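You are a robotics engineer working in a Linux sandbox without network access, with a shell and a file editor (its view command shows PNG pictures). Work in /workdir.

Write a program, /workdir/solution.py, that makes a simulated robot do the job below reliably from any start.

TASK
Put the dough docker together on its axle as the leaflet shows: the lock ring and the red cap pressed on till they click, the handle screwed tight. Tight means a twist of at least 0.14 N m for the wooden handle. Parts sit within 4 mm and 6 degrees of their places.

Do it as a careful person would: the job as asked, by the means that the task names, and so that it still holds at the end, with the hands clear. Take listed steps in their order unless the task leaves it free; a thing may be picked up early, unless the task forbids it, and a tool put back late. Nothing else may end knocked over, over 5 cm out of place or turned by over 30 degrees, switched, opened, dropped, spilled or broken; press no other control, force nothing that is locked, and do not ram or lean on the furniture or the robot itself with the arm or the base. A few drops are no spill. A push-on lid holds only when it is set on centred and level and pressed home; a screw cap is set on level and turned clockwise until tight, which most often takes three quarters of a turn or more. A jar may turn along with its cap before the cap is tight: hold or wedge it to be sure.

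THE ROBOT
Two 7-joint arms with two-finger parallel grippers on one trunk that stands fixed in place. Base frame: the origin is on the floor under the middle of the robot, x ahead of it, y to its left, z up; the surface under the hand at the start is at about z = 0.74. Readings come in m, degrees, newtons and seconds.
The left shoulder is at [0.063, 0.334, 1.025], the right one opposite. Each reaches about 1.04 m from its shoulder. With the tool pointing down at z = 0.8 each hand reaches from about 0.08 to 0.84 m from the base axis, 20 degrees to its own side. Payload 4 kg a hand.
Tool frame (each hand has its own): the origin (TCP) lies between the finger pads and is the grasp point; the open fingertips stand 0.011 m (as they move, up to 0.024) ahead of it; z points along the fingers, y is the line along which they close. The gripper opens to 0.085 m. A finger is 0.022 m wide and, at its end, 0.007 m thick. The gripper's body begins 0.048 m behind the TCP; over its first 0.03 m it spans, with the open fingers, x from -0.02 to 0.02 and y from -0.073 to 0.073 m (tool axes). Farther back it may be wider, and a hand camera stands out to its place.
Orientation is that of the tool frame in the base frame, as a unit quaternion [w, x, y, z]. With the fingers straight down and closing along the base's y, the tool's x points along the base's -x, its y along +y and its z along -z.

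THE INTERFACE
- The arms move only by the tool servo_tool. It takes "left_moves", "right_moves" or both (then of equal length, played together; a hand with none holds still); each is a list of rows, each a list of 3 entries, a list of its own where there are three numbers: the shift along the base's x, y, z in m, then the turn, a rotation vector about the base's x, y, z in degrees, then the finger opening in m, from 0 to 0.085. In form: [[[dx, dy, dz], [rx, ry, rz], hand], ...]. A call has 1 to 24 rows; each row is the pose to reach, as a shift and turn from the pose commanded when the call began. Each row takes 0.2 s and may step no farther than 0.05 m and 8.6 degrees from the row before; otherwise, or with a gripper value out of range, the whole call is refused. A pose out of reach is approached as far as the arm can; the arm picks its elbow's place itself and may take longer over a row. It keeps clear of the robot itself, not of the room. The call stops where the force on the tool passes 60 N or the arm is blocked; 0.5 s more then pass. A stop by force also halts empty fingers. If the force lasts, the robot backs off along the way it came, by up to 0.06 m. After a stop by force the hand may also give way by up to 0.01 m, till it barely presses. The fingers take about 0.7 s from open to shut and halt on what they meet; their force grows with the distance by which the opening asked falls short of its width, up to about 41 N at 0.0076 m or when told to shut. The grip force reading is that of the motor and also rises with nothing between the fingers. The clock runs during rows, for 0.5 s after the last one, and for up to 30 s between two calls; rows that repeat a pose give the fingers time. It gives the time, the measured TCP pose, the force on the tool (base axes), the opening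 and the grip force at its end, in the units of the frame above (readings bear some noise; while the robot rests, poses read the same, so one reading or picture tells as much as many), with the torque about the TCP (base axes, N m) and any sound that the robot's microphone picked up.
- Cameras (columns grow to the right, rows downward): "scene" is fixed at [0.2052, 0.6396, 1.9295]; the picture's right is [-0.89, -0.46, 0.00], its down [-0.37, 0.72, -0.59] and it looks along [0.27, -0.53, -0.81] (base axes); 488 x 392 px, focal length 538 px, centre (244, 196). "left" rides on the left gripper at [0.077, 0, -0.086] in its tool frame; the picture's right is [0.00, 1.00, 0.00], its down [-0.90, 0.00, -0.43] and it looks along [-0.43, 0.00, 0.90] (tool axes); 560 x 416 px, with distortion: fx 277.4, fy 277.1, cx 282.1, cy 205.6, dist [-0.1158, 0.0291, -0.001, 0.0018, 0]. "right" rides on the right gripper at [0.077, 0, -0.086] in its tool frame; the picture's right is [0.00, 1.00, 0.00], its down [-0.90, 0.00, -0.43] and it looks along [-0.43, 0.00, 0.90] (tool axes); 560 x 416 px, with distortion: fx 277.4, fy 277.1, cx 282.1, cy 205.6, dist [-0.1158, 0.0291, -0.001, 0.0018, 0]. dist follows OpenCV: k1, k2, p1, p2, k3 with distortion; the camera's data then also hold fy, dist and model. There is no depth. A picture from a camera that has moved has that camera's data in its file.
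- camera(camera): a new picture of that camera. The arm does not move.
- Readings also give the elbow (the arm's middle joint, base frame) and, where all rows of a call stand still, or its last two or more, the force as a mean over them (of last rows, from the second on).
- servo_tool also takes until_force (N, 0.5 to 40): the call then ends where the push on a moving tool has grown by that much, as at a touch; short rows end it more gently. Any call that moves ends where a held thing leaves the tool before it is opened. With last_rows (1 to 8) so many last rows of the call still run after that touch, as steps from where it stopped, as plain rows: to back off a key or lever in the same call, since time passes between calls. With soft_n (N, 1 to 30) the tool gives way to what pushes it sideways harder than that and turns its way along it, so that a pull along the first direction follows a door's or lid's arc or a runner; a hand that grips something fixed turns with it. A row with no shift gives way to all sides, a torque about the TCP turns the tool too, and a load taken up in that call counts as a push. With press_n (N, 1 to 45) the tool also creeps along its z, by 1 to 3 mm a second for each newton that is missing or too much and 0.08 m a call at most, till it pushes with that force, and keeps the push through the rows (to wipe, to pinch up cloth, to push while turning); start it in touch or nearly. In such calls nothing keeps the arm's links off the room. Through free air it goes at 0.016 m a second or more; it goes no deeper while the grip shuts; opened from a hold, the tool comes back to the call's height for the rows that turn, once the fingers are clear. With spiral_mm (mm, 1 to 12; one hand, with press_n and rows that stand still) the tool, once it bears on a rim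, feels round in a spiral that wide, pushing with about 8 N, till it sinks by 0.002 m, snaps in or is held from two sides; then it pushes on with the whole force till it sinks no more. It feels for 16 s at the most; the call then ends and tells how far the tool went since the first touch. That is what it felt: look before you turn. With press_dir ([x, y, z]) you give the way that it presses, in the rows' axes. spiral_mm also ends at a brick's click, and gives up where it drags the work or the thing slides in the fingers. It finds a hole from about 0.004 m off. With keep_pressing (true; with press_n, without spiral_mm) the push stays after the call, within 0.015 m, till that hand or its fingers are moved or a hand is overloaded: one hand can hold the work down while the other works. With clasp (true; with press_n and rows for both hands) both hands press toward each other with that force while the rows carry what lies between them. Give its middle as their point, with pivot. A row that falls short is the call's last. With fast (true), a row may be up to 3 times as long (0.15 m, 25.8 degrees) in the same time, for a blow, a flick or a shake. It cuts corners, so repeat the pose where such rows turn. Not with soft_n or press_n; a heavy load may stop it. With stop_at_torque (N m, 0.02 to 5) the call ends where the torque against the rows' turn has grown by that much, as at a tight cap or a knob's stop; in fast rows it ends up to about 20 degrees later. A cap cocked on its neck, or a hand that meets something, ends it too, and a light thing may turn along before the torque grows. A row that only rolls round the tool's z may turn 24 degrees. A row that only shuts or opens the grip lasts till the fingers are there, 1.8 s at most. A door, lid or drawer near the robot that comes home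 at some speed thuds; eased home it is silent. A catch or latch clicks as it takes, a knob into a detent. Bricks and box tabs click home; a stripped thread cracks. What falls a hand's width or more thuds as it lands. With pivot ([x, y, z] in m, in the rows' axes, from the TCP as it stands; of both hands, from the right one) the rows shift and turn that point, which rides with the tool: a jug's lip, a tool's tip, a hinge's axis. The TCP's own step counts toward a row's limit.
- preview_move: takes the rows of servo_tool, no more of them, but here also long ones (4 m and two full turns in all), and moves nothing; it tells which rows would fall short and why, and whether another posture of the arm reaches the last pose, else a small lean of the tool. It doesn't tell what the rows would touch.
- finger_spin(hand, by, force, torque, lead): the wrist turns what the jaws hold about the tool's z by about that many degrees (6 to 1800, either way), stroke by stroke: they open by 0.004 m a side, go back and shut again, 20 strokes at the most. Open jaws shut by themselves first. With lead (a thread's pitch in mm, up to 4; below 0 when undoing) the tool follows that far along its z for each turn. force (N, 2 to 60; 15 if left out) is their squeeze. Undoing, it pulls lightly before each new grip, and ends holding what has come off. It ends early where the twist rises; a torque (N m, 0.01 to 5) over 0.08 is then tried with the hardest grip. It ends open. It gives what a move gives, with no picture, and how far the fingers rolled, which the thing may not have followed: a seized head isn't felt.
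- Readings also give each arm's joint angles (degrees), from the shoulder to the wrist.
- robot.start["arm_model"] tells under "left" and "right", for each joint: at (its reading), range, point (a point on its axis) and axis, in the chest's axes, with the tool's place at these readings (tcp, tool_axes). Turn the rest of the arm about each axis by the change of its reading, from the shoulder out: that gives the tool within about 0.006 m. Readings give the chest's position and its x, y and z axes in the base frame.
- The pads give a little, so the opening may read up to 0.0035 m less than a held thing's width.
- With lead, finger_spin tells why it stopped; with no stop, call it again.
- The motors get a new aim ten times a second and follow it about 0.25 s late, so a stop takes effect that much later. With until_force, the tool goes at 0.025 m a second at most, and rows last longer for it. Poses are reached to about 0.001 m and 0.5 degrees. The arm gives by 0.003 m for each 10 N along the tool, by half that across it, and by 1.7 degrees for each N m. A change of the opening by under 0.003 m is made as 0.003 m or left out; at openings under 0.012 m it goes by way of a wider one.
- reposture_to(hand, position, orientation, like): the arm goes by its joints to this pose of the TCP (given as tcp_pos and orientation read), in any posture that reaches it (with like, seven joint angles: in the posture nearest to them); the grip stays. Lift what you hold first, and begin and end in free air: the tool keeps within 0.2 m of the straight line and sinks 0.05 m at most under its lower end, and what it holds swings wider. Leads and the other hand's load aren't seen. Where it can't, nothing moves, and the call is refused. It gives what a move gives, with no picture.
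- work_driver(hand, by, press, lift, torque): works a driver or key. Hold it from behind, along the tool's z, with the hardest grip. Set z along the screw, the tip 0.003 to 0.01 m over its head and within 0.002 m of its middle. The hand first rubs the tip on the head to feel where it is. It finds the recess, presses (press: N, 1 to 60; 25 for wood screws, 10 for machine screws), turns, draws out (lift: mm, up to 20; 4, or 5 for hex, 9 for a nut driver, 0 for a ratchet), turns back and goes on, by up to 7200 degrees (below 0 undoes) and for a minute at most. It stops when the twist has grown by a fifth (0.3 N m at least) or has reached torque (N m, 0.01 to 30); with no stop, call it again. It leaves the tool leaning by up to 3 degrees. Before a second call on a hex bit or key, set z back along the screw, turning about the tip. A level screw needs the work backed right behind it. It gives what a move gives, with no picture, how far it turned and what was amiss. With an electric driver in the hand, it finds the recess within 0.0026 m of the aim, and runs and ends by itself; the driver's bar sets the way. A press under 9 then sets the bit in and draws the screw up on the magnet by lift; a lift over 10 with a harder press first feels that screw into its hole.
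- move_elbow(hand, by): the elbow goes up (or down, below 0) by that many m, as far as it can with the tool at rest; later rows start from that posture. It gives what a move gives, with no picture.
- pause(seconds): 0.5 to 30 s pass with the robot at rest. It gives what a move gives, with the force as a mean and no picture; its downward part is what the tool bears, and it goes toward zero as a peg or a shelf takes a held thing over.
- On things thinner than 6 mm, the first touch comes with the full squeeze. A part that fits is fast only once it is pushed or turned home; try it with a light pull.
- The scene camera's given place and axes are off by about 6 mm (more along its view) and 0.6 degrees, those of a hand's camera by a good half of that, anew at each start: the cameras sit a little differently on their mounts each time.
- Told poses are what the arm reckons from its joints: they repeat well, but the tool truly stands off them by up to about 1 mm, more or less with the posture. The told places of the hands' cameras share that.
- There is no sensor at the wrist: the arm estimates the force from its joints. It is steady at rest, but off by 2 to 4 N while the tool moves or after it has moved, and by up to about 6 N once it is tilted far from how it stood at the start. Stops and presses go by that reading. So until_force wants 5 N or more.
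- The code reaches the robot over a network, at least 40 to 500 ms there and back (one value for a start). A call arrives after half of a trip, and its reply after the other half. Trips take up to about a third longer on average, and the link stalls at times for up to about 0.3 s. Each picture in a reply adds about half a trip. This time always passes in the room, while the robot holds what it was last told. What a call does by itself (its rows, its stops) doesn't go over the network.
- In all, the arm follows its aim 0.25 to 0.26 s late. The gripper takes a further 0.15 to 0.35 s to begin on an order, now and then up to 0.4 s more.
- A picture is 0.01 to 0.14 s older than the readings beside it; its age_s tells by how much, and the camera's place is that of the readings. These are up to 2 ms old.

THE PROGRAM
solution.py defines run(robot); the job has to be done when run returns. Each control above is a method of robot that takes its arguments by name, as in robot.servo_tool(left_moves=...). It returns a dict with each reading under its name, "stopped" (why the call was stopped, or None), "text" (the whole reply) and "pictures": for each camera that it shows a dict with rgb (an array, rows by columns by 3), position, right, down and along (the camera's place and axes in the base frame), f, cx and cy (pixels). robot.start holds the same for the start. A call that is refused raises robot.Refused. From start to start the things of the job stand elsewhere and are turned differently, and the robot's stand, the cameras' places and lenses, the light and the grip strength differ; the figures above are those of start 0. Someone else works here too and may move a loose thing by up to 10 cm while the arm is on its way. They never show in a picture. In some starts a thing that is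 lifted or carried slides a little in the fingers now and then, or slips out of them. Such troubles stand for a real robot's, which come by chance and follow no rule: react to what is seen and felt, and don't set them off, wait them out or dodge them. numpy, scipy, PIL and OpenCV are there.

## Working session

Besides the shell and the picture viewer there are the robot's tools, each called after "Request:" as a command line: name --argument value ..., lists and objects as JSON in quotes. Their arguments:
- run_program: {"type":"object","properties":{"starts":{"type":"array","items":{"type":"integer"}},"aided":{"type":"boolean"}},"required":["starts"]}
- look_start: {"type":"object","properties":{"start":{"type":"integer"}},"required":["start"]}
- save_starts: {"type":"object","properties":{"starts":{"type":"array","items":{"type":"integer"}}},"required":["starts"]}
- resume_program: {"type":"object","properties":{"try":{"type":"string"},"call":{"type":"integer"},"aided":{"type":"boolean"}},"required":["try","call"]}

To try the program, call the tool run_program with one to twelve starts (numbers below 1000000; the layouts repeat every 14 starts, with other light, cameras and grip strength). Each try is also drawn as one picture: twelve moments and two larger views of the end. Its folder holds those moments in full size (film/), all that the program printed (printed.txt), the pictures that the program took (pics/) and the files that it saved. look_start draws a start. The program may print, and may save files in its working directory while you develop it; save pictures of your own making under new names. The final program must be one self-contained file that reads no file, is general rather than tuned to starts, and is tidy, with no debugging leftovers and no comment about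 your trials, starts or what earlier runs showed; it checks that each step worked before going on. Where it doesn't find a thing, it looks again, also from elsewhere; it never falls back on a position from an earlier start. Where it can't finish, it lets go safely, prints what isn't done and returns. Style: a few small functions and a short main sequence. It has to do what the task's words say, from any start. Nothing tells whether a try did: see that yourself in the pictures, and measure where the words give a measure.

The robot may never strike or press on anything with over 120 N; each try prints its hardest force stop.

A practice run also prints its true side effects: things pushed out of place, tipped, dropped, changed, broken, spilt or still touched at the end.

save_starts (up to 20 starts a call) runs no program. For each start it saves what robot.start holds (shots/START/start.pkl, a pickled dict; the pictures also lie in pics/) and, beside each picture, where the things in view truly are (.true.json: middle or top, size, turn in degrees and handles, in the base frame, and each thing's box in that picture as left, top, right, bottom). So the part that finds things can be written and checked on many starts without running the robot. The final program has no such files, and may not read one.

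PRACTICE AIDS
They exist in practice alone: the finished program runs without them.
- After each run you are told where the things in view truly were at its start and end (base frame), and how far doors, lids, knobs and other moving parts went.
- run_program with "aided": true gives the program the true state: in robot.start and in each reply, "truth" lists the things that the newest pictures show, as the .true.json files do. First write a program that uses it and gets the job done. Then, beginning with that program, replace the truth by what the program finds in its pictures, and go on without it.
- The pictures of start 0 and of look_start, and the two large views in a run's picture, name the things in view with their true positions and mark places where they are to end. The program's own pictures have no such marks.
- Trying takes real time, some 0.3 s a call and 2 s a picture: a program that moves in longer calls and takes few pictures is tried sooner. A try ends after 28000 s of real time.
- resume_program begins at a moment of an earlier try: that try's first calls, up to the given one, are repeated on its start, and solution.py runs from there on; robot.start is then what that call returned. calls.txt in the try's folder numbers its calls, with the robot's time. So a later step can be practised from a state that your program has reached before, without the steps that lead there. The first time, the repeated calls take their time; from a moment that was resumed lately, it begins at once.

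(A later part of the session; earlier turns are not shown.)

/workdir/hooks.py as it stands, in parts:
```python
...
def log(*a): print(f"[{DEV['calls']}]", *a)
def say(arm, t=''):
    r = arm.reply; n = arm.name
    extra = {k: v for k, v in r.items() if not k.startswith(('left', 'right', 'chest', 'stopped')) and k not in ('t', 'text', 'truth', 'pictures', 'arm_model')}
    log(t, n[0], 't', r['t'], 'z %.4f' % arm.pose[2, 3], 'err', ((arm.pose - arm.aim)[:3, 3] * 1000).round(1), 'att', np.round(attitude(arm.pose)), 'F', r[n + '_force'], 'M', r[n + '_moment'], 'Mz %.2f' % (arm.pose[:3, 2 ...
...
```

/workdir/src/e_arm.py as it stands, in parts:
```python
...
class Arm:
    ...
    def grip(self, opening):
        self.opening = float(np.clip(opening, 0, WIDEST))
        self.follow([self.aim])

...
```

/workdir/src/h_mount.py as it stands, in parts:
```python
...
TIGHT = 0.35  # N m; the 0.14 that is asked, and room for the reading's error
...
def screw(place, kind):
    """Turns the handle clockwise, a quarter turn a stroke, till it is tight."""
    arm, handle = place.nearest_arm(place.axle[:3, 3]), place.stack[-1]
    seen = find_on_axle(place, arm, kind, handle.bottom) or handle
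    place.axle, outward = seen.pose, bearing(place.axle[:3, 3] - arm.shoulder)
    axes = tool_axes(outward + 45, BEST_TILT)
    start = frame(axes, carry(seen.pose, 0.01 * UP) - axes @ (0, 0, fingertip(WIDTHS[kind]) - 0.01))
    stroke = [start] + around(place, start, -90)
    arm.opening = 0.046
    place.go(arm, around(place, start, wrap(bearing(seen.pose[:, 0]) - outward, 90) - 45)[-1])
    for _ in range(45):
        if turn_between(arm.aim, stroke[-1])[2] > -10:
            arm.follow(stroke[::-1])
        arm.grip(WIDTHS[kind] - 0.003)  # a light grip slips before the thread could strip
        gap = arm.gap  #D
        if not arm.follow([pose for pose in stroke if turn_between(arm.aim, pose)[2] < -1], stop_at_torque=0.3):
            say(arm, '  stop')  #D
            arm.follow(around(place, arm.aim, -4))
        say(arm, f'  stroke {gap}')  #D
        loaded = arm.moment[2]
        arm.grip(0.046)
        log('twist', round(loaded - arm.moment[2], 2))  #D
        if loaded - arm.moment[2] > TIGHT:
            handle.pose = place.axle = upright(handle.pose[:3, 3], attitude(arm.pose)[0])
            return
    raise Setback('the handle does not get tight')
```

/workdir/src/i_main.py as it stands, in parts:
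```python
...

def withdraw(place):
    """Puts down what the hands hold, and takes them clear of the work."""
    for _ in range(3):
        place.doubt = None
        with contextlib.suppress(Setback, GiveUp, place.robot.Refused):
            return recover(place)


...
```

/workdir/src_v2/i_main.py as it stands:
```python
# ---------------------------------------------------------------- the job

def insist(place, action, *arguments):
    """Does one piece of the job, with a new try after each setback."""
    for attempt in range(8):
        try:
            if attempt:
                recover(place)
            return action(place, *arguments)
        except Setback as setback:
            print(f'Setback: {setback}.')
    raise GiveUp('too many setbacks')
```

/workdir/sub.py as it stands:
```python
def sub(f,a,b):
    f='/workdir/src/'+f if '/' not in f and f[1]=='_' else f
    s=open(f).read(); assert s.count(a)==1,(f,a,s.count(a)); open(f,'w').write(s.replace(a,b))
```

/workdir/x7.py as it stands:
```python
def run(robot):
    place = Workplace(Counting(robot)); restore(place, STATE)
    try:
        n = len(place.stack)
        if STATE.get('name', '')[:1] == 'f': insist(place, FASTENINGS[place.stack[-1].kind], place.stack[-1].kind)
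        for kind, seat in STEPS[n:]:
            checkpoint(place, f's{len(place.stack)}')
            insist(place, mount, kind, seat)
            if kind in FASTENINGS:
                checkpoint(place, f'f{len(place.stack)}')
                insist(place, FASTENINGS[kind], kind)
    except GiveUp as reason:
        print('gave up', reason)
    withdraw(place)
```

View /workdir/runs/019_start1/film.png

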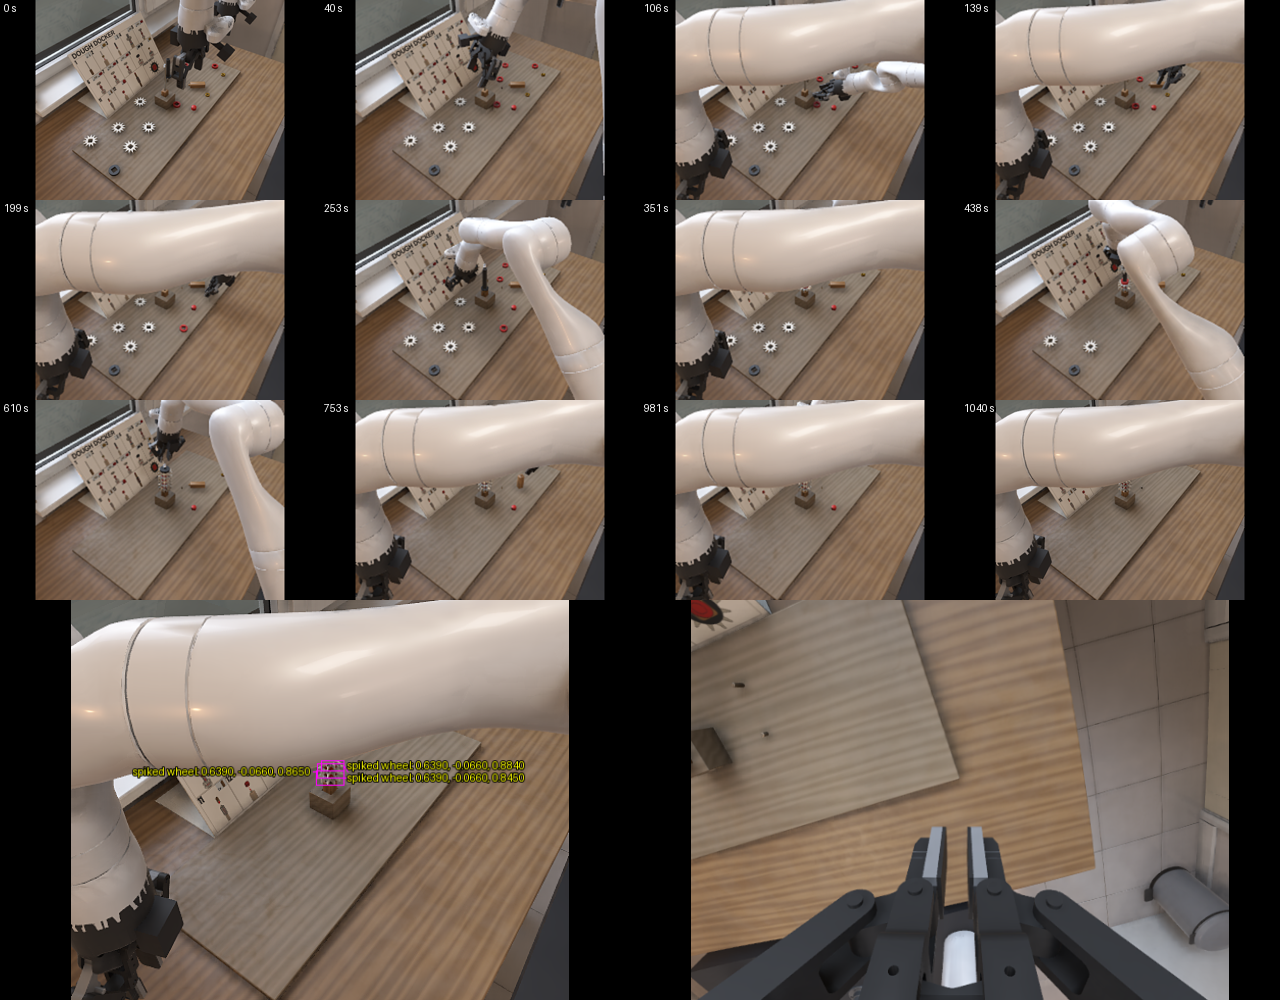

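```bash
cd /workdir && python3 - <<'EOF'
from sub import sub
sub('h_mount.py',"""        gap = arm.gap  #D
""","""        width = arm.gap
""")
sub('h_mount.py',"""        say(arm, f'  stroke {gap}')  #D
        loaded = arm.moment[2]
        arm.grip(0.046)
        log('twist', round(loaded - arm.moment[2], 2))  #D
        if loaded - arm.moment[2] > TIGHT:
""","""        loaded, prised = arm.moment[2], arm.gap > width + 0.0005
        arm.grip(0.046)
        log('twist', round(loaded - arm.moment[2], 2), width, prised, round(arm.twist, 1))  #D
        if prised and loaded - arm.moment[2] > TIGHT:
""")
sub('h_mount.py',"""            say(arm, '  stop')  #D
""","")
sub('i_main.py',"""    withdraw(place)
""","""    withdraw(place)
    summary()  #D
""")
EOF
cat >> hooks.py <<'EOF'
T0 = time.time()
def summary(): print('\n' * 1500 + f"real {time.time() - T0:.0f} s")
EOF
echo "" > x0.py; python3 build.py x0.py
```

```text
1487 lines
```

Request:
run_program --starts '[28,30,32,38]' --aided true

```text
start 28: the program crashed; ended at 677 s after 375 calls; force stops 0; side effects: none; picture: runs/020_start28/film.png
truly, at the start (base frame, m): brass collar middle [0.439, -0.289, 0.744], turned -52.0 degrees; brass collar middle [0.551, -0.163, 0.756], turned -151.0 degrees; square core middle [0.72, -0.228, 0.805], turned -93.0 degrees; spiked wheel middle [0.723, -0.143, 0.757], turned -23.0 degrees; spacer ring middle [0.715, -0.308, 0.757], turned -93.0 degrees; spiked wheel middle [0.816, 0.231, 0.756], turned 10.0 degrees; spacer ring middle [0.581, -0.436, 0.757], turned 67.0 degrees; spiked wheel middle [0.729, 0.253, 0.757], turned 114.0 degrees; spacer ring middle [0.646, -0.157, 0.757], turned 39.0 degrees; spiked wheel middle [0.596, -0.004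, 0.757], turned 21.0 degrees; spacer ring middle [0.669, -0.44, 0.757], turned -146.0 degrees; spiked wheel middle [0.608, 0.13, 0.757], turned -134.0 degrees; lock ring middle [0.739, 0.124, 0.756], turned 21.0 degrees; wooden handle middle [0.61, -0.278, 0.764], turned -111.0 degrees; handle cap middle [0.499, -0.182, 0.76], turned -86.0 degrees; docker axle middle [0.656, -0.104, 0.856], turned -93.0 degrees
truly, at the end (base frame, m): brass collar middle [0.439, -0.289, 0.744], turned -52.0 degrees; square core middle [0.656, -0.104, 0.888], turned -71.0 degrees; spiked wheel middle [0.656, -0.104, 0.865], turned 19.0 degrees; spiked wheel middle [0.656, -0.104, 0.924], turned 17.0 degrees; spacer ring middle [0.656, -0.104, 0.914], turned 109.0 degrees; spiked wheel middle [0.656, -0.104, 0.904], turned 109.0 degrees; spacer ring middle [0.656, -0.104, 0.855], turned 108.0 degrees; spiked wheel middle [0.656, -0.104, 0.845], turned 20.0 degrees; spiked wheel middle [0.656, -0.104, 0.884], turned -161.0 degrees; lock ring middle [0.656, -0.104, 0.936], turned 19.0 degrees; wooden handle middle [0.61, -0.278, 0.764], turned -111.0 degrees; handle cap middle [0.499, -0.182, 0.76], turned -86.0 degrees
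9 z 0.9665 err [-0.   0.4  1.3] att [21.  8.  0.] F [-0.9, 1.1, 3.0] M [0.06, -0.18, -0.08] Mz 0.08 gap 0.0251 q [15, 44, -13, 56, 10, 72, -6]  
[362]   press 1.2 r t 657.8 z 0.9664 err [0.1 0.6 5.2] att [20.  8.  0.] F [-1.4, 0.8, 6.7] M [0.1, -0.2, -0.11] Mz 0.11 gap 0.0251 q [15, 44, -13, 56, 10, 72, -6]  
[363]   press 1.1 r t 658.6 z 0.9663 err [-0.1  0.7  9.1] att [20.  9. -0.] F [-1.0, 0.3, 10.7] M [0.12, -0.11, -0.03] Mz 0.04 gap 0.0251 q [15, 44, -13, 57, 10, 71, -6]  
[364]   press 0.6 r t 659.4 z 0.9658 err [ 0.5  0.8 12.6] att [20.  9. -0.] F [-2.0, 0.0, 15.4] M [0.1, -0.16, -0.05] Mz 0.06 gap 0.0251 q [15, 44, -13, 57, 10, 71, -6]  
[365]   press 0.6 r t 660.2 z 0.9658 err [ 0.8  1.2 16.6] att [20.  9.  0.] F [-2.8, -0.5, 20.0] M [0.1, -0.08, -0.04] Mz 0.05 gap 0.0257 q [15, 44, -13, 57, 10, 71, -6]  
[366]   press 0.5 r t 661.0 z 0.9657 err [ 1.1  1.  20.5] att [21.  9.  0.] F [-4.0, -0.7, 25.0] M [0.12, 0.03, 0.01] Mz 0.01 gap 0.0257 q [15, 44, -13, 57, 10, 70, -6]  
[367]   press -0.5 r t 661.8 z 0.9647 err [ 1.6  1.4 23.5] att [20.  9. -0.] F [-4.7, -0.6, 29.1] M [0.08, 0.06, 0.03] Mz -0.01 gap 0.0257 q [15, 44, -13, 58, 10, 70, -6]  {'heard': 'snap'}
[368] checkpoint s12
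[372] confirm collar [ 0.3  0.3 -0. ] [-0.   0.  -0.2] [0.31]
[372] SETBACK
Setback: the collar is not where it was.
Traceback (most recent call last):
  File "solution.py", line 1430, in run
    insist(place, mount, kind, seat)
    ~~~~~~^^^^^^^^^^^^^^^^^^^^^^^^^^
  File "solution.py", line 1406, in insist
    recover(place)
    ~~~~~~~^^^^^^^
  File "solution.py", line 1205, in recover
    place.look_around(place.doubt, [kind for kind in NEEDED if place.wanted(kind)])
    ~~~~~~~~~~~~~~~~~^^^^^^^^^^^^^^^^^^^^^^^^^^^^^^^^^^^^^^^^^^^^^^^^^^^^^^^^^^^^^^
  File "solution.py", line 1012, in look_around
    found = search(self.look_from(arm, tools), self.board, kinds, around=at)
  File "solution.py", line 530, in search
    maps, found = colour_maps(views, BOARD_Z + 0.008), []
                  ~~~~~~~~~~~^^^^^^^^^^^^^^^^^^^^^^^^
  File "solution.py", line 449, in colour_maps
    return {colour: (total / count).astype(np.float32) for colour, total in sums.items()}
                    ^^^^^^^^^^^^^^^^^^^^^^
AttributeError: 'float' object has no attribute 'astype'

start 30: the program ran to its end; ended at 1276 s after 736 calls; force stops 0; side effects: none; picture: runs/020_start30/film.png
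truly, at the start (base frame, m): brass collar middle [0.505, 0.119, 0.756], turned 134.0 degrees; brass collar middle [0.558, 0.09, 0.756], turned -39.0 degrees; square core middle [0.754, 0.062, 0.805], turned 98.0 degrees; spiked wheel middle [0.759, 0.156, 0.757], turned -115.0 degrees; spacer ring middle [0.652, -0.134, 0.757], turned -161.0 degrees; spiked wheel middle [0.652, 0.394, 0.757], turned -157.0 degrees; spacer ring middle [0.848, -0.157, 0.754], turned -57.0 degrees; spiked wheel middle [0.733, 0.402, 0.757], turned -86.0 degrees; spacer ring middle [0.691, 0.139, 0.757], turned 103.0 degrees; spiked wheel middle [0.639, 0.275, 0.757], turned -50.0 degrees; spacer ring middle [0.725, -0.174, 0.757], turned 174.0 degrees; spiked wheel middle [0.643, 0.483, 0.755], turned 128.0 degrees; lock ring middle [0.731, 0.472, 0.756], turned -153.0 degrees; wooden handle middle [0.707, -0.015, 0.764], turned -56.0 degrees; handle cap middle [0.614, 0.063, 0.76], turned 18.0 degrees
truly, at the end (base frame, m): brass collar middle [0.832, -0.014, 0.762], turned -39.0 degrees; spiked wheel middle [0.687, 0.078, 0.845], turned -114.0 degrees; spiked wheel middle [0.687, 0.078, 0.884], turned 156.0 degrees; spiked wheel middle [0.687, 0.078, 0.904], turned -114.0 degrees; spiked wheel middle [0.687, 0.078, 0.865], turned -114.0 degrees; spiked wheel middle [0.688, 0.078, 0.924], turned -24.0 degrees; lock ring middle [0.688, 0.079, 0.936], turned 154.0 degrees; wooden handle middle [0.688, 0.079, 0.987], turned 121.0 degrees; handle cap middle [0.688, 0.079, 1.027], turned 44.0 degrees
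, -1.3, 1.4] M [0.32, -0.16, 0.29] Mz -0.21 gap 0.0 q [19, 46, -9, 35, 7, 88, -2]  
[728]   press 0.8 l t 1265.6 z 1.0610 err [-0.3 -0.   4.8] att [-22.  12.   0.] F [-1.7, -1.1, 5.8] M [0.32, -0.15, 0.3] Mz -0.22 gap 0.0 q [19, 46, -9, 36, 7, 87, -2]  
[729]   press 0.6 l t 1266.4 z 1.0608 err [-0.  -0.2  8.6] att [-22.  12.   0.] F [-1.9, -0.7, 10.0] M [0.28, -0.07, 0.34] Mz -0.27 gap 0.0 q [19, 46, -9, 36, 7, 86, -2]  
[730]   press -0.2 l t 1267.1 z 1.0600 err [-0.  -0.2 11.8] att [-22.  12.   0.] F [-2.4, -0.4, 13.7] M [0.29, 0.04, 0.4] Mz -0.34 gap 0.0 q [19, 46, -9, 37, 7, 86, -2]  
[731]   press -0.4 l t 1267.9 z 1.0598 err [-0.1 -0.4 15.6] att [-22.  12.   0.] F [-2.1, -0.5, 17.8] M [0.35, -0.05, 0.38] Mz -0.30 gap 0.0 q [19, 45, -9, 38, 7, 85, -3]  
[732]   press -0.7 l t 1268.7 z 1.0595 err [ 0.3 -0.2 19.3] att [-22.  13.   0.] F [-2.1, -0.5, 22.2] M [0.39, -0.12, 0.43] Mz -0.33 gap 0.0 q [19, 45, -9, 38, 7, 84, -3]  {'heard': 'snap'}
The docker is put together.




































































































































































































































































































































































































































































































































































































































































































































































































































































































































































































































































































































































































































































































































































































































































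























































































real 3510 s

start 32: the program ran to its end; ended at 1043 s after 489 calls; force stops 0; side effects: none; picture: runs/020_start32/film.png
truly, at the start (base frame, m): brass collar middle [0.579, -0.075, 0.756], turned 108.0 degrees; brass collar middle [0.519, -0.06, 0.756], turned -102.0 degrees; square core middle [0.755, -0.003, 0.805], turned -84.0 degrees; spiked wheel middle [0.703, 0.077, 0.757], turned 93.0 degrees; spacer ring middle [0.722, -0.156, 0.757], turned 14.0 degrees; spiked wheel middle [0.625, 0.398, 0.757], turned 11.0 degrees; spacer ring middle [0.725, -0.302, 0.757], turned 21.0 degrees; spiked wheel middle [0.758, 0.41, 0.756], turned 107.0 degrees; spacer ring middle [0.639, -0.064, 0.757], turned 2.0 degrees; spiked wheel middle [0.604, 0.076, 0.757], turned -155.0 degrees; spacer ring middle [0.796, -0.242, 0.757], turned -7.0 degrees; spiked wheel middle [0.721, 0.256, 0.757], turned -42.0 degrees; lock ring middle [0.582, 0.158, 0.756], turned 58.0 degrees; wooden handle middle [0.601, -0.015, 0.764], turned 92.0 degrees; handle cap middle [0.476, -0.01, 0.76], turned 100.0 degrees; docker axle middle [0.655, 0.005, 0.856], turned -89.0 degrees
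truly, at the end (base frame, m): brass collar middle [0.655, 0.005, 0.944], turned -110.0 degrees; spiked wheel middle [0.655, 0.005, 0.865], turned 148.0 degrees; spacer ring middle [0.655, 0.005, 0.875], turned 58.0 degrees; spiked wheel middle [0.655, 0.005, 0.904], turned -32.0 degrees; spacer ring middle [0.655, 0.005, 0.914], turned 58.0 degrees; spiked wheel middle [0.655, 0.005, 0.924], turned -32.0 degrees; spacer ring middle [0.655, 0.005, 0.855], turned -32.0 degrees; spiked wheel middle [0.655, 0.005, 0.845], turned 148.0 degrees; spacer ring middle [0.655, 0.005, 0.894], turned 58.0 degrees; spiked wheel middle [0.655, 0.005, 0.884], turned -32.0 degrees; lock ring middle [0.655, 0.005, 0.936], turned 58.0 degrees; wooden handle middle [0.655, 0.005, 0.987], turned 60.0 degrees; handle cap middle [0.655, 0.005, 1.027], turned 88.0 degrees; wooden tray middle [0.515, 0.743, 0.755], turned -89.0 degrees
-0.2] others [] | est-true [-0.6 -1.1  0.9] tilt 0 z [1.019, 1.036]
[478] checkpoint f15
[481]   touch 0.9 l t 1030.2 z 1.0611 err [0.3 0.1 0.9] att [-29.  11.  -0.] F [-0.5, 1.8, 1.8] M [-0.12, -0.51, 0.17] Mz -0.14 gap 0.0 q [27, 47, -7, 34, 5, 88, -1]  
[482]   press 0.7 l t 1031.2 z 1.0609 err [ 0.1 -0.   4.7] att [-29.  11.  -0.] F [-0.6, 1.9, 5.7] M [-0.12, -0.51, 0.17] Mz -0.14 gap 0.0 q [26, 46, -7, 35, 5, 88, -1]  
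[483]   press 0.2 l t 1032.2 z 1.0604 err [-0.2 -0.1  8.2] att [-29.  12.  -0.] F [-1.1, 2.0, 9.8] M [-0.1, -0.49, 0.18] Mz -0.14 gap 0.0 q [26, 46, -7, 36, 5, 87, -1]  
[484]   press -0.4 l t 1033.3 z 1.0598 err [-0.1 -0.2 11.6] att [-29.  12.  -0.] F [-1.1, 2.8, 14.5] M [-0.11, -0.42, 0.19] Mz -0.16 gap 0.0 q [26, 46, -7, 36, 5, 86, -1]  
[485]   press -0.7 l t 1034.3 z 1.0595 err [ 0.1 -0.4 15.3] att [-29.  12.  -0.] F [-0.8, 2.6, 17.4] M [-0.13, -0.4, 0.15] Mz -0.13 gap 0.0 q [26, 46, -7, 37, 5, 86, -1]  {'heard': 'snap'}
The docker is put together.




























































































































































































































































































































































































































































































































































































































































































































































































































































































































































































































































































































































































































































































































































































































































































































































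real 3140 s

start 38: the program ran to its end; ended at 1123 s after 593 calls; force stops 0; side effects: none; picture: runs/020_start38/film.png
truly, at the start (base frame, m): brass collar middle [0.48, 0.116, 0.744], turned -15.0 degrees; brass collar middle [0.504, 0.044, 0.756], turned 4.0 degrees; square core middle [0.669, 0.155, 0.805], turned 75.0 degrees; spiked wheel middle [0.754, 0.178, 0.757], turned -163.0 degrees; spacer ring middle [0.641, -0.102, 0.757], turned -77.0 degrees; spiked wheel middle [0.734, 0.319, 0.757], turned -87.0 degrees; spacer ring middle [0.751, -0.156, 0.757], turned 170.0 degrees; spiked wheel middle [0.689, 0.423, 0.757], turned 90.0 degrees; spacer ring middle [0.743, 0.09, 0.757], turned 110.0 degrees; spiked wheel middle [0.61, 0.239, 0.757], turned -167.0 degrees; spacer ring middle [0.718, -0.266, 0.757], turned 58.0 degrees; spiked wheel middle [0.801, 0.357, 0.757], turned -88.0 degrees; lock ring middle [0.605, 0.411, 0.756], turned 173.0 degrees; wooden handle middle [0.645, -0.024, 0.764], turned 99.0 degrees; handle cap middle [0.522, -0.096, 0.76], turned -109.0 degrees; docker axle middle [0.682, 0.091, 0.856], turned -87.0 degrees
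truly, at the end (base frame, m): brass collar middle [0.474, 0.115, 0.744], turned -9.0 degrees; brass collar middle [0.793, -0.079, 0.756], turned 138.0 degrees; square core middle [0.665, 0.089, 0.88], turned 68.0 degrees; spiked wheel middle [0.665, 0.089, 0.837], turned -113.0 degrees; spiked wheel middle [0.665, 0.089, 0.876], turned -113.0 degrees; spiked wheel middle [0.665, 0.089, 0.916], turned 68.0 degrees; spiked wheel middle [0.665, 0.089, 0.857], turned 158.0 degrees; spiked wheel middle [0.665, 0.089, 0.896], turned -112.0 degrees; lock ring middle [0.665, 0.089, 0.929], turned 158.0 degrees; wooden handle middle [0.577, -0.165, 0.79], turned -179.0 degrees; handle cap middle [0.505, -0.096, 0.76], turned -109.0 degrees
 -1.0, 0.2] M [0.05, -0.08, 0.0] Mz 0.01 gap 0.0252 q [17, 47, -12, 52, 9, 74, -5]  
[581]   press -6.7 l t 1099.6 z 0.9585 err [ 0.  -0.4  1.3] att [-21.   8.  -0.] F [-0.7, -0.4, 4.0] M [0.11, -0.21, 0.14] Mz -0.11 gap 0.0252 q [17, 47, -12, 53, 9, 73, -5]  
[582] SETBACK
Setback: the lock ring did not click.
[587]   touch -0.2 l t 1112.7 z 0.9650 err [ 0.  -0.1 -0.2] att [-21.   8.  -0.] F [-0.1, -1.1, 2.4] M [0.11, -0.11, 0.07] Mz -0.05 gap 0.0252 q [16, 47, -12, 52, 10, 74, -5]  
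[588]   press -3.6 l t 1113.5 z 0.9616 err [ 0.  -0.2  0.4] att [-21.   8.  -0.] F [-1.0, 0.7, 3.3] M [-0.02, -0.23, 0.17] Mz -0.16 gap 0.0252 q [16, 47, -12, 53, 10, 73, -5]  
[589]   press -6.8 l t 1114.3 z 0.9584 err [ 0.  -0.3  1.2] att [-21.   8.  -0.] F [-1.5, -1.5, 2.6] M [0.14, -0.33, 0.21] Mz -0.17 gap 0.0252 q [16, 47, -12, 53, 10, 73, -5]  
[590] SETBACK
Setback: the lock ring did not click.
Not done, because of too many setbacks. Still to be fitted: lock ring, collar, handle, cap.




























































































































































































































































































































































































































































































































































































































































































































































































































































































































































































































































































































































































































































































































































































































































































































































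real 2084 s
```

```bash
cd /workdir && sed -i "s/print('\\\\n' \* 1500 + f\"real/print(f\"real/" hooks.py && tail -1 hooks.py && cat > lg.sh <<'EOF'
#!/bin/bash
# lg.sh dir [from [to]] : short log
f=/workdir/runs/$1/printed.txt
awk -v a=${2:-0} -v b=${3:-99999} '{ if (match($0,/^\[[0-9]+\]/)) n=substr($0,2,RLENGTH-2)+0; if (n>=a && n<=b && length($0)) print }' $f | grep -v "checkpoint\|  press \|twist .*False" | sed 's/np.float64//g; s/ M \[[^]]*\] Mz [-0-9.]*//; s/ t [0-9.]* z/ z/; s/  */ /g; s/\[ /[/g; s/; the commanded pose is now.*//' | cut -c1-${W:-190}
EOF
chmod +x lg.sh; ./lg.sh 020_start38 0 330
```

```text
def summary(): print(f"real {time.time() - T0:.0f} s")
[15] drifted l z 1.0794 err [-0.7 0.1 -0.6] att [19. 4. 0.] F [2.0, 0.6, 1.3] gap 0.0852 q [-5, 18, 20, 79, -6, 80, 6] 
[27] drifted r z 1.0797 err [0.1 -0.1 -0.3] att [-19. 4. -0.] F [-1.4, 0.7, 0.2] gap 0.0852 q [-5, 18, 21, 79, -7, 80, 6] 
[28] calibrated 58 0.13 [0.3 1.6 -5.4 -0.2 0.4 -0.2 1.2 1.8 2.3 0.3 -0.5 0.2]
[28] loose [('wheel', [0.754, 0.18, 0.757], 0, (0.93)), ('wheel', [0.8, 0.359, 0.757], 0, (0.92)), ('wheel', [0.734, 0.321, 0.757], 0, (0.91)), ('wheel', [0.61, 0.241, 0.757], 0, (0.91)), ('
[28] clearing spacer [0.7433 0.0921 0.757 ]
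[32] pushed l z 0.7780 err [-0.4 -0.1 -0.5] att [-12. -0. -30.] F [-1.3, 1.9, 0.2] gap 0.0 q [6, 80, -14, 20, -16, 82, 6] 
[40] loose [('spacer', [0.74, 0.047, 0.757], 0, (0.82))]
[41] clearing spacer [0.7401 0.0469 0.757 ]
[45] confirm spacer [-0.3 -0.3 0. ] [-0. 0. -0.5] [0.89]
[49] picked spacer l z 0.7801 err [-0.3 -0. -0.3] att [2. 7. -0.] F [0.0, -0.1, 1.0] gap 0.0319 q [26, 72, 10, 31, -7, 71, -23] 
[54] put down 0.4 l z 0.7800 err [-0.2 -0. 1.4] att [-36. 7. -0.] F [0.7, 0.6, 3.6] gap 0.0319 q [36, 50, 1, 80, -2, 42, 2] 
[57] drifted l z 1.0798 err [-0.3 0.7 -0.2] att [19. 4. -0.] F [0.1, -3.1, 0.3] gap 0.0524 q [-4, 18, 21, 79, -7, 80, 6] 
[64] loose [('spacer', [0.625, -0.103, 0.757], 0, (0.75))]
[66] clearing handle [0.6436 -0.0237 0.764 ]
[67] preview: left hand would fall short: row 7, 8, 9, 10 (row 7: the arm would meet the other arm; short by 0.013 m and 13.0 degrees; no clear posture reaches the last pose 
[69] drifted r z 1.0800 err [0.1 0.2 0. ] att [-19. 4. 0.] F [-2.3, 0.6, 2.2] gap 0.0852 q [-51, 26, -52, 77, 21, 83, -18] 
[73] confirm handle [1.6 -5.2 -0. ] [0. -0. 179.1] [0.1 0.1]
[73] SETBACK
Setback: the handle is not where it was.
[83] loose [('spacer', [0.543, -0.018, 0.757], 0, (0.76)), ('handle', [0.629, -0.025, 0.764], 90, (0.65))]
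[85] clearing handle [0.6289 -0.0249 0.7641]
[86] preview: left hand would fall short: row 8, 9, 10 (row 8: the arm would meet the other arm; short by 0.034 m and 27.0 degrees; another posture of the arm reaches the las
[88] drifted r z 1.0800 err [-0.4 -0.9 0. ] att [-19. 4. 0.] F [-2.1, 0.1, -0.4] gap 0.0852 q [-42, 22, -34, 77, 13, 81, -11] 
[92] confirm handle [0.2 1.9 0. ] [-0. 0. -0.8] [0.73 0.56]
[96] picked handle l z 0.7822 err [-0.3 0.3 0.2] att [-81. 27. 0.] F [-1.7, -0.9, 1.4] gap 0.024 q [3, 59, -31, 78, 3, 35, 62] 
[101] put down 1.7 l z 0.8235 err [-0.2 0.1 2.7] att [-179. -63. 0.] F [-3.2, -2.8, 6.8] gap 0.024 q [68, 62, 4, 84, 90, 52, 39] 
[105] drifted l z 1.0801 err [0.2 -0.7 0.1] att [19. 4. -0.] F [0.5, -1.7, -0.5] gap 0.0437 q [-5, 18, 20, 79, -7, 80, 6] 
[112] loose [('handle', [0.576, -0.165, 0.791], 0, (0.77))]
[116] drifted r z 1.0794 err [-0.3 -0.1 -0.6] att [-19. 4. 0.] F [-0.3, 0.2, 0.9] gap 0.0852 q [-53, 27, -54, 77, 22, 83, -19] 
[119] confirm collar [-1.9 -0.3 0. ] [-0. -0. 0.] [0.06]
[119] SETBACK
Setback: the collar is not where it was.
[128] loose [('collar', [0.474, 0.117, 0.744], 0, (0.81)), ('spacer', [0.544, -0.016, 0.757], 0, (0.79)), ('collar', [0.488, 0.045, 0.757], 136, (0.61))]
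[131] confirm collar [-0.4 0. -0. ] [0. 0. 1.1] [0.84]
[134] touched 5.5 l z 0.7734 err [-0.6 0.5 0.1] att [-8. 22. -0.] F [-2.6, -1.3, 2.1] gap 0.036 q [43, 38, 14, 125, -22, -2, -4] stopped in row 7 (left hand): the force on the tool changed b
[134] SETBACK
Setback: the fingers met something over the collar.
[137] drifted l z 1.0803 err [-0.3 0.2 0.3] att [19. 4. -0.] F [-1.2, -1.3, 1.1] gap 0.046 q [14, 22, 51, 80, -18, 82, 17] 
[144] loose [('collar', [0.473, 0.117, 0.744], 0, (0.73)), ('collar', [0.488, 0.045, 0.756], 50, (0.57)), ('spacer', [0.544, -0.017, 0.756], 133, (0.56))]
[146] drifted l z 1.0793 err [-0.2 0.4 -0.7] att [19. 4. -0.] F [-0.7, -0.3, 0.5] gap 0.046 q [22, 27, 66, 80, -26, 85, 23] 
[150] confirm collar [-0.7 -0.9 0. ] [-0. -0. 3.4] [0.86]
[157] picked collar l z 0.7742 err [-0.1 -0.4 -0.3] att [-64. 62. 0.] F [-2.6, -0.7, 1.5] gap 0.0192 q [-40, 92, -63, 130, -3, -30, 100] 
[161] held collar [-1.1 0.1 0. ] [-0. 0. 0.] 0.43 | est-true [-1.2 1.8 0.4] tilt 50 z [0.966, 0.991]
[161] held collar [-6. 0.8 -5.2] [-0.3 -28.9 -3.2] 0.5 | est-true [-5.5 4.2 -4.9] tilt 50 z [0.966, 0.991]
[161] sight tip [0.6721 0.0896] [-10.2 -3.1] 75.0 0.42
[164] offer (0, 0) depth 3.9 off [0.3 -0.5] l z 0.9865 err [0.2 -0.5 2.1] att [-21. 12. 0.] F [-0.8, -0.4, 3.4] gap 0.0192 q [17, 43, -11, 55, 9, 70, -5] 
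[165] low 0.9565 l z 0.9860 err [-0.3 -0.3 1.9] att [-21. 12. 0.] F [-0.5, -0.8, 1.4] gap 0.0192 q [17, 43, -11, 56, 9, 70, -5] stopped in row 3 (left hand): the force on the tool changed by
[167] RESYNC l z 0.9878 err [-0.3 0.1 1.8] att [-21. 35. -0.] F [-1.5, -1.1, 0.9] gap 0.0336 q [12, 20, -12, 106, 13, 20, -12] 
[169] inspect collar -0.3 0.04 [-0. -0.] others [] | est-true [198.1 -25.4 86.4] tilt 180 z [0.74, 0.748]
[171] inspect collar -0.4 0.03 [-0. -0.] others [] | est-true [198.1 -25.4 86.3] tilt 180 z [0.74, 0.748]
[173] inspect collar -0.3 0.03 [-0. -0.] others [] | est-true [198.1 -25.4 86.4] tilt 180 z [0.74, 0.748]
[176] confirm core [0.5 -2.5 -0. ] [0. -0. 3.1] [0.15]
[176] SETBACK
Setback: the core is not where it was.
[185] loose [('wheel', [0.738, 0.178, 0.757], 0, (0.92)), ('wheel', [0.595, 0.24, 0.757], 0, (0.9)), ('core', [0.653, 0.155, 0.805], 0, (0.74))]
[188] confirm core [0.1 0.2 0. ] [0. -0. 0.4] [0.57]
[192] picked core l z 0.8485 err [-0.2 -0.4 0.6] att [-16. 22. -0.] F [-1.9, -1.7, 1.7] gap 0.0161 q [17, 40, 1, 93, -2, 26, 1] 
[194] held core [-0.5 0. -0. ] [0. 0.3 -0.6] 0.52 | est-true [-0.7 1.3 0.1] tilt 0 z [0.977, 1.082]
[194] held core [6.4 -0.4 -6.3] [-0.1 8.8 0.7] 0.61 | est-true [5.6 -1.6 -6.2] tilt 0 z [0.977, 1.082]
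[194] sight tip [0.6663 0.0914] [-5.8 1.8] 135.0 0.7
[197] offer (0, 0) depth 6.8 off [0.1 -0.1] l z 1.0505 err [0.1 -0.2 0.9] att [-22. 22. -0.] F [-2.9, -1.1, 0.9] gap 0.0161 q [21, 32, 0, 67, 0, 60, 0] 
[199] low 0.8342 l z 0.9305 err [-0.5 -0.2 0.1] att [-22. 22. -0.] F [-1.2, -2.2, 1.5] gap 0.0161 q [21, 37, -1, 81, 0, 41, 0] 
[202] inspect core -5.5 0.75 [-0.6 -0.3] others [(13, 0.45), (29, 0.34)] | est-true [-0.3 2.1 2. ] tilt 0 z [0.827, 0.932]
[205] confirm wheel [-0.1 0.1 0. ] [0. 0. -0.1] [0.88]
[209] picked wheel l z 0.7770 err [0.1 -0.1 0.9] att [-43. 22. -0.] F [-1.2, -0.6, 1.0] gap 0.0559 q [-1, 58, -16, 71, 0, 34, 38] 
[212] held wheel [0.4 0.2 0. ] [0. 0.1 0.1] 0.91 | est-true [-0.7 0.6 0.4] tilt 0 z [0.976, 0.986]
[212] held wheel [0.7 0.2 0.9] [-0. 0.4 0.1] 0.93 | est-true [-0.4 0.6 1.3] tilt 0 z [0.976, 0.986]
[212] sight post [0.6652 0.0901] [-1.1 -1.3] 69.0 0.53
[215] offer (0, 0) depth 6.1 off [0.5 0.3] l z 0.9585 err [0.5 0.3 1.2] att [9. 22. -0.] F [0.6, -2.2, 1.1] gap 0.0559 q [31, 38, 7, 72, 10, 52, -40] 
[216] low 0.8942 l z 0.9188 err [0.4 0.3 0.4] att [9. 22. -0.] F [-0.3, -1.3, 3.4] gap 0.0559 q [32, 40, 7, 76, 10, 46, -42] 
[219] inspect wheel 10.6 0.33 [0. -0.2] others [(-8, 0.92)] | est-true [0.3 0.9 18.6] tilt 0 z [0.832, 0.842]
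[221] inspect wheel 12.1 0.32 [0.1 -0. ] others [(-7, 0.93)] | est-true [0.4 1.1 20.1] tilt 0 z [0.832, 0.842]
[223] inspect wheel 10.7 0.33 [0.3 0.2] others [(-7, 0.91)] | est-true [0.5 1.3 18.7] tilt 0 z [0.832, 0.842]
[226] confirm spacer [2.5 1. 0. ] [0. -0. -0.6] [0.05]
[226] SETBACK
Setback: the spacer is not where it was.
[235] loose [('cap', [0.501, -0.095, 0.758], 12, (0.93)), ('spacer', [0.543, -0.017, 0.757], 0, (0.83)), ('handle', [0.577, -0.165, 0.791], 0, (0.81)), ('spacer', [0.733, -0.157, 0.757], 0, 
[237] drifted r z 1.0798 err [0. 0.1 -0.2] att [-19. 4. -0.] F [-0.1, 1.1, 0.4] gap 0.0364 q [-43, 22, -36, 77, 14, 81, -12] 
[240] confirm spacer [1. 0.9 0. ] [0. -0. 0.9] [0.83]
[244] picked spacer l z 0.7802 err [0.2 -0.2 0.7] att [-35. 22. -0.] F [-1.7, -2.2, 1.9] gap 0.0319 q [29, 45, -10, 100, 27, 15, -25] 
[246] held spacer [0.6 0.5 0. ] [0. -0. -0.4] 0.92 | est-true [-0.1 1.1 0.5] tilt 0 z [0.977, 0.987]
[246] held spacer [0.8 0.5 0.8] [-0. -0.7 -0.5] 0.95 | est-true [0.1 1. 1.3] tilt 0 z [0.977, 0.987]
[246] sight post [0.6649 0.0911] [-0.3 1. ] 156.5 0.7
[249] offer (0, 0) depth 7.3 off [0.6 0. ] l z 0.9605 err [0.6 -0. 0.2] att [-43. 22. 0.] F [0.3, 1.2, 1.2] gap 0.0319 q [0, 41, -32, 74, 16, 50, 14] 
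[250] low 0.8952 l z 0.9230 err [0.5 -0.1 0.4] att [-43. 22. 0.] F [-2.0, -1.2, 2.3] gap 0.0319 q [0, 43, -32, 77, 18, 45, 12] 
[253] inspect spacer 2.3 0.64 [-0.3 -0. ] others [(-7, 0.92)] | est-true [-0.4 2.1 10.3] tilt 0 z [0.842, 0.852]
[256] confirm wheel [-0.3 -0.2 0. ] [0. 0. 0.] [0.81]
[260] picked wheel l z 0.7769 err [0.2 0.1 0.8] att [-17. 22. 0.] F [-1.7, 0.1, 1.7] gap 0.0559 q [1, 42, -10, 110, 22, 7, -11] 
[262] held wheel [-0.3 0.1 0. ] [0. -0.1 -0.2] 0.77 | est-true [-0.4 1.4 -0.4] tilt 0 z [0.977, 0.987]
[262] held wheel [-0.2 0.1 0.5] [0. -0.2 -0.1] 0.78 | est-true [-0.3 1.3 0.1] tilt 0 z [0.977, 0.987]
[262] sight post [0.6645 0.0912] [-0.4 0.1] 159.6 0.59
[265] offer (0, 0) depth 7.1 off [0.7 0. ] l z 0.9576 err [0.7 0.1 0.4] att [-51. 22. -0.] F [-3.7, -1.0, 1.8] gap 0.0559 q [-4, 44, -39, 72, 19, 53, 20] 
[266] low 0.8949 l z 0.9196 err [0.4 -0. 0.3] att [-51. 22. -0.] F [0.4, -0.8, 2.0] gap 0.0559 q [-4, 46, -38, 75, 20, 47, 19] 
[269] inspect wheel -5.6 0.9 [-0.3 0. ] others [] | est-true [-0.8 2.2 2.4] tilt 0 z [0.852, 0.862]
[273] confirm spacer [-1. -0.6 0. ] [-0. -0. -0.1] [0.87]
[277] picked spacer r z 0.7796 err [-0.1 0.4 0.4] att [10. 37. -0.] F [0.4, 0.6, -0.2] gap 0.0319 q [21, 51, 7, 96, 14, -3, -23] 
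[279] held spacer [0.4 -0.8 0. ] [-0. -0.2 2.5] 0.74 | est-true [-0.5 -1.1 -0. ] tilt 2 z [0.976, 0.987]
[279] held spacer [0.8 -0.7 3.1] [-0.5 -0.8 4.8] 0.86 | est-true [-0.1 -1. 3.1] tilt 2 z [0.976, 0.987]
[279] sight post [0.6652 0.0878] [0.7 -3.4] 159.4 0.61
[282] offer (0, 0) depth 7.6 off [0. -0.1] r z 0.9599 err [-0.1 -0. -0.4] att [-3. 37. -0.] F [2.2, -1.3, 1.6] gap 0.0316 q [56, 46, 22, 66, 15, 45, -56] 
[283] low 0.8947 r z 0.9222 err [0. 0.1 -0.6] att [-3. 37. -0.] F [1.8, -0.7, 2.3] gap 0.0316 q [57, 49, 22, 69, 16, 40, -59] 
[286] inspect spacer -3.3 0.83 [-0.3 0.4] others [] | est-true [-1.1 -0.8 4.7] tilt 0 z [0.862, 0.872]
[290] confirm wheel [-2.6 -1.5 0. ] [0. 0. -0.3] [0.16]
[290] SETBACK
Setback: the wheel is not where it was.
[299] loose [('wheel', [0.786, 0.357, 0.757], 0, (0.93)), ('wheel', [0.719, 0.319, 0.757], 0, (0.92)), ('wheel', [0.674, 0.423, 0.757], 0, (0.89))]
[302] confirm wheel [-0.1 0. 0. ] [0. 0. 0.] [0.82]
[306] picked wheel l z 0.7765 err [0.5 0.2 0.4] att [3. 22. 0.] F [-1.5, -4.3, 1.7] gap 0.0559 q [2, 51, 1, 85, 3, 22, -7] 
[308] held wheel [-0.1 0.2 0. ] [0. 0. 0.1] 0.86 | est-true [-0.2 0.9 0. ] tilt 0 z [0.977, 0.987]
[308] held wheel [0.2 0.2 1.1] [0. 0.1 0.1] 0.89 | est-true [0.1 0.8 1.2] tilt 0 z [0.977, 0.987]
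[308] sight post [0.665 0.0904] [-0.2 2.6] 159.1 0.65
[311] offer (0, 0) depth 7.5 off [-0.1 -0. ] l z 0.9569 err [-0.1 -0.1 0.1] att [-21. 22. 0.] F [-1.5, -0.8, 1.2] gap 0.0559 q [18, 36, -7, 77, 6, 46, -5] 
[312] low 0.8954 l z 0.9198 err [0.4 0.2 0.5] att [-21. 22. 0.] F [-0.5, -1.7, 2.5] gap 0.0559 q [18, 38, -6, 80, 7, 40, -5] 
[315] inspect wheel 9.9 0.27 [0.1 0.1] others [(-7, 0.85)] | est-true [0.1 1.4 17.9] tilt 0 z [0.872, 0.882]
[317] inspect wheel 9.8 0.29 [0.1 0.1] others [(-7, 0.88)] | est-true [0.1 1.5 17.8] tilt 0 z [0.872, 0.882]
[319] inspect wheel 9.4 0.29 [0.2 0.3] others [(-8, 0.84)] | est-true [0.2 1.6 17.4] tilt 0 z [0.872, 0.882]
[321] drifted l z 1.0804 err [-0.1 0.2 0.4] att [19. 4. 0.] F [0.0, -2.0, 1.3] gap 0.0701 q [-35, 20, -23, 78, 8, 80, -7] 
[324] confirm spacer [-0. -0.7 0. ] [-0. 0. -0.4] [0.01]
[324] SETBACK
Setback: the spacer is not where it was.
```

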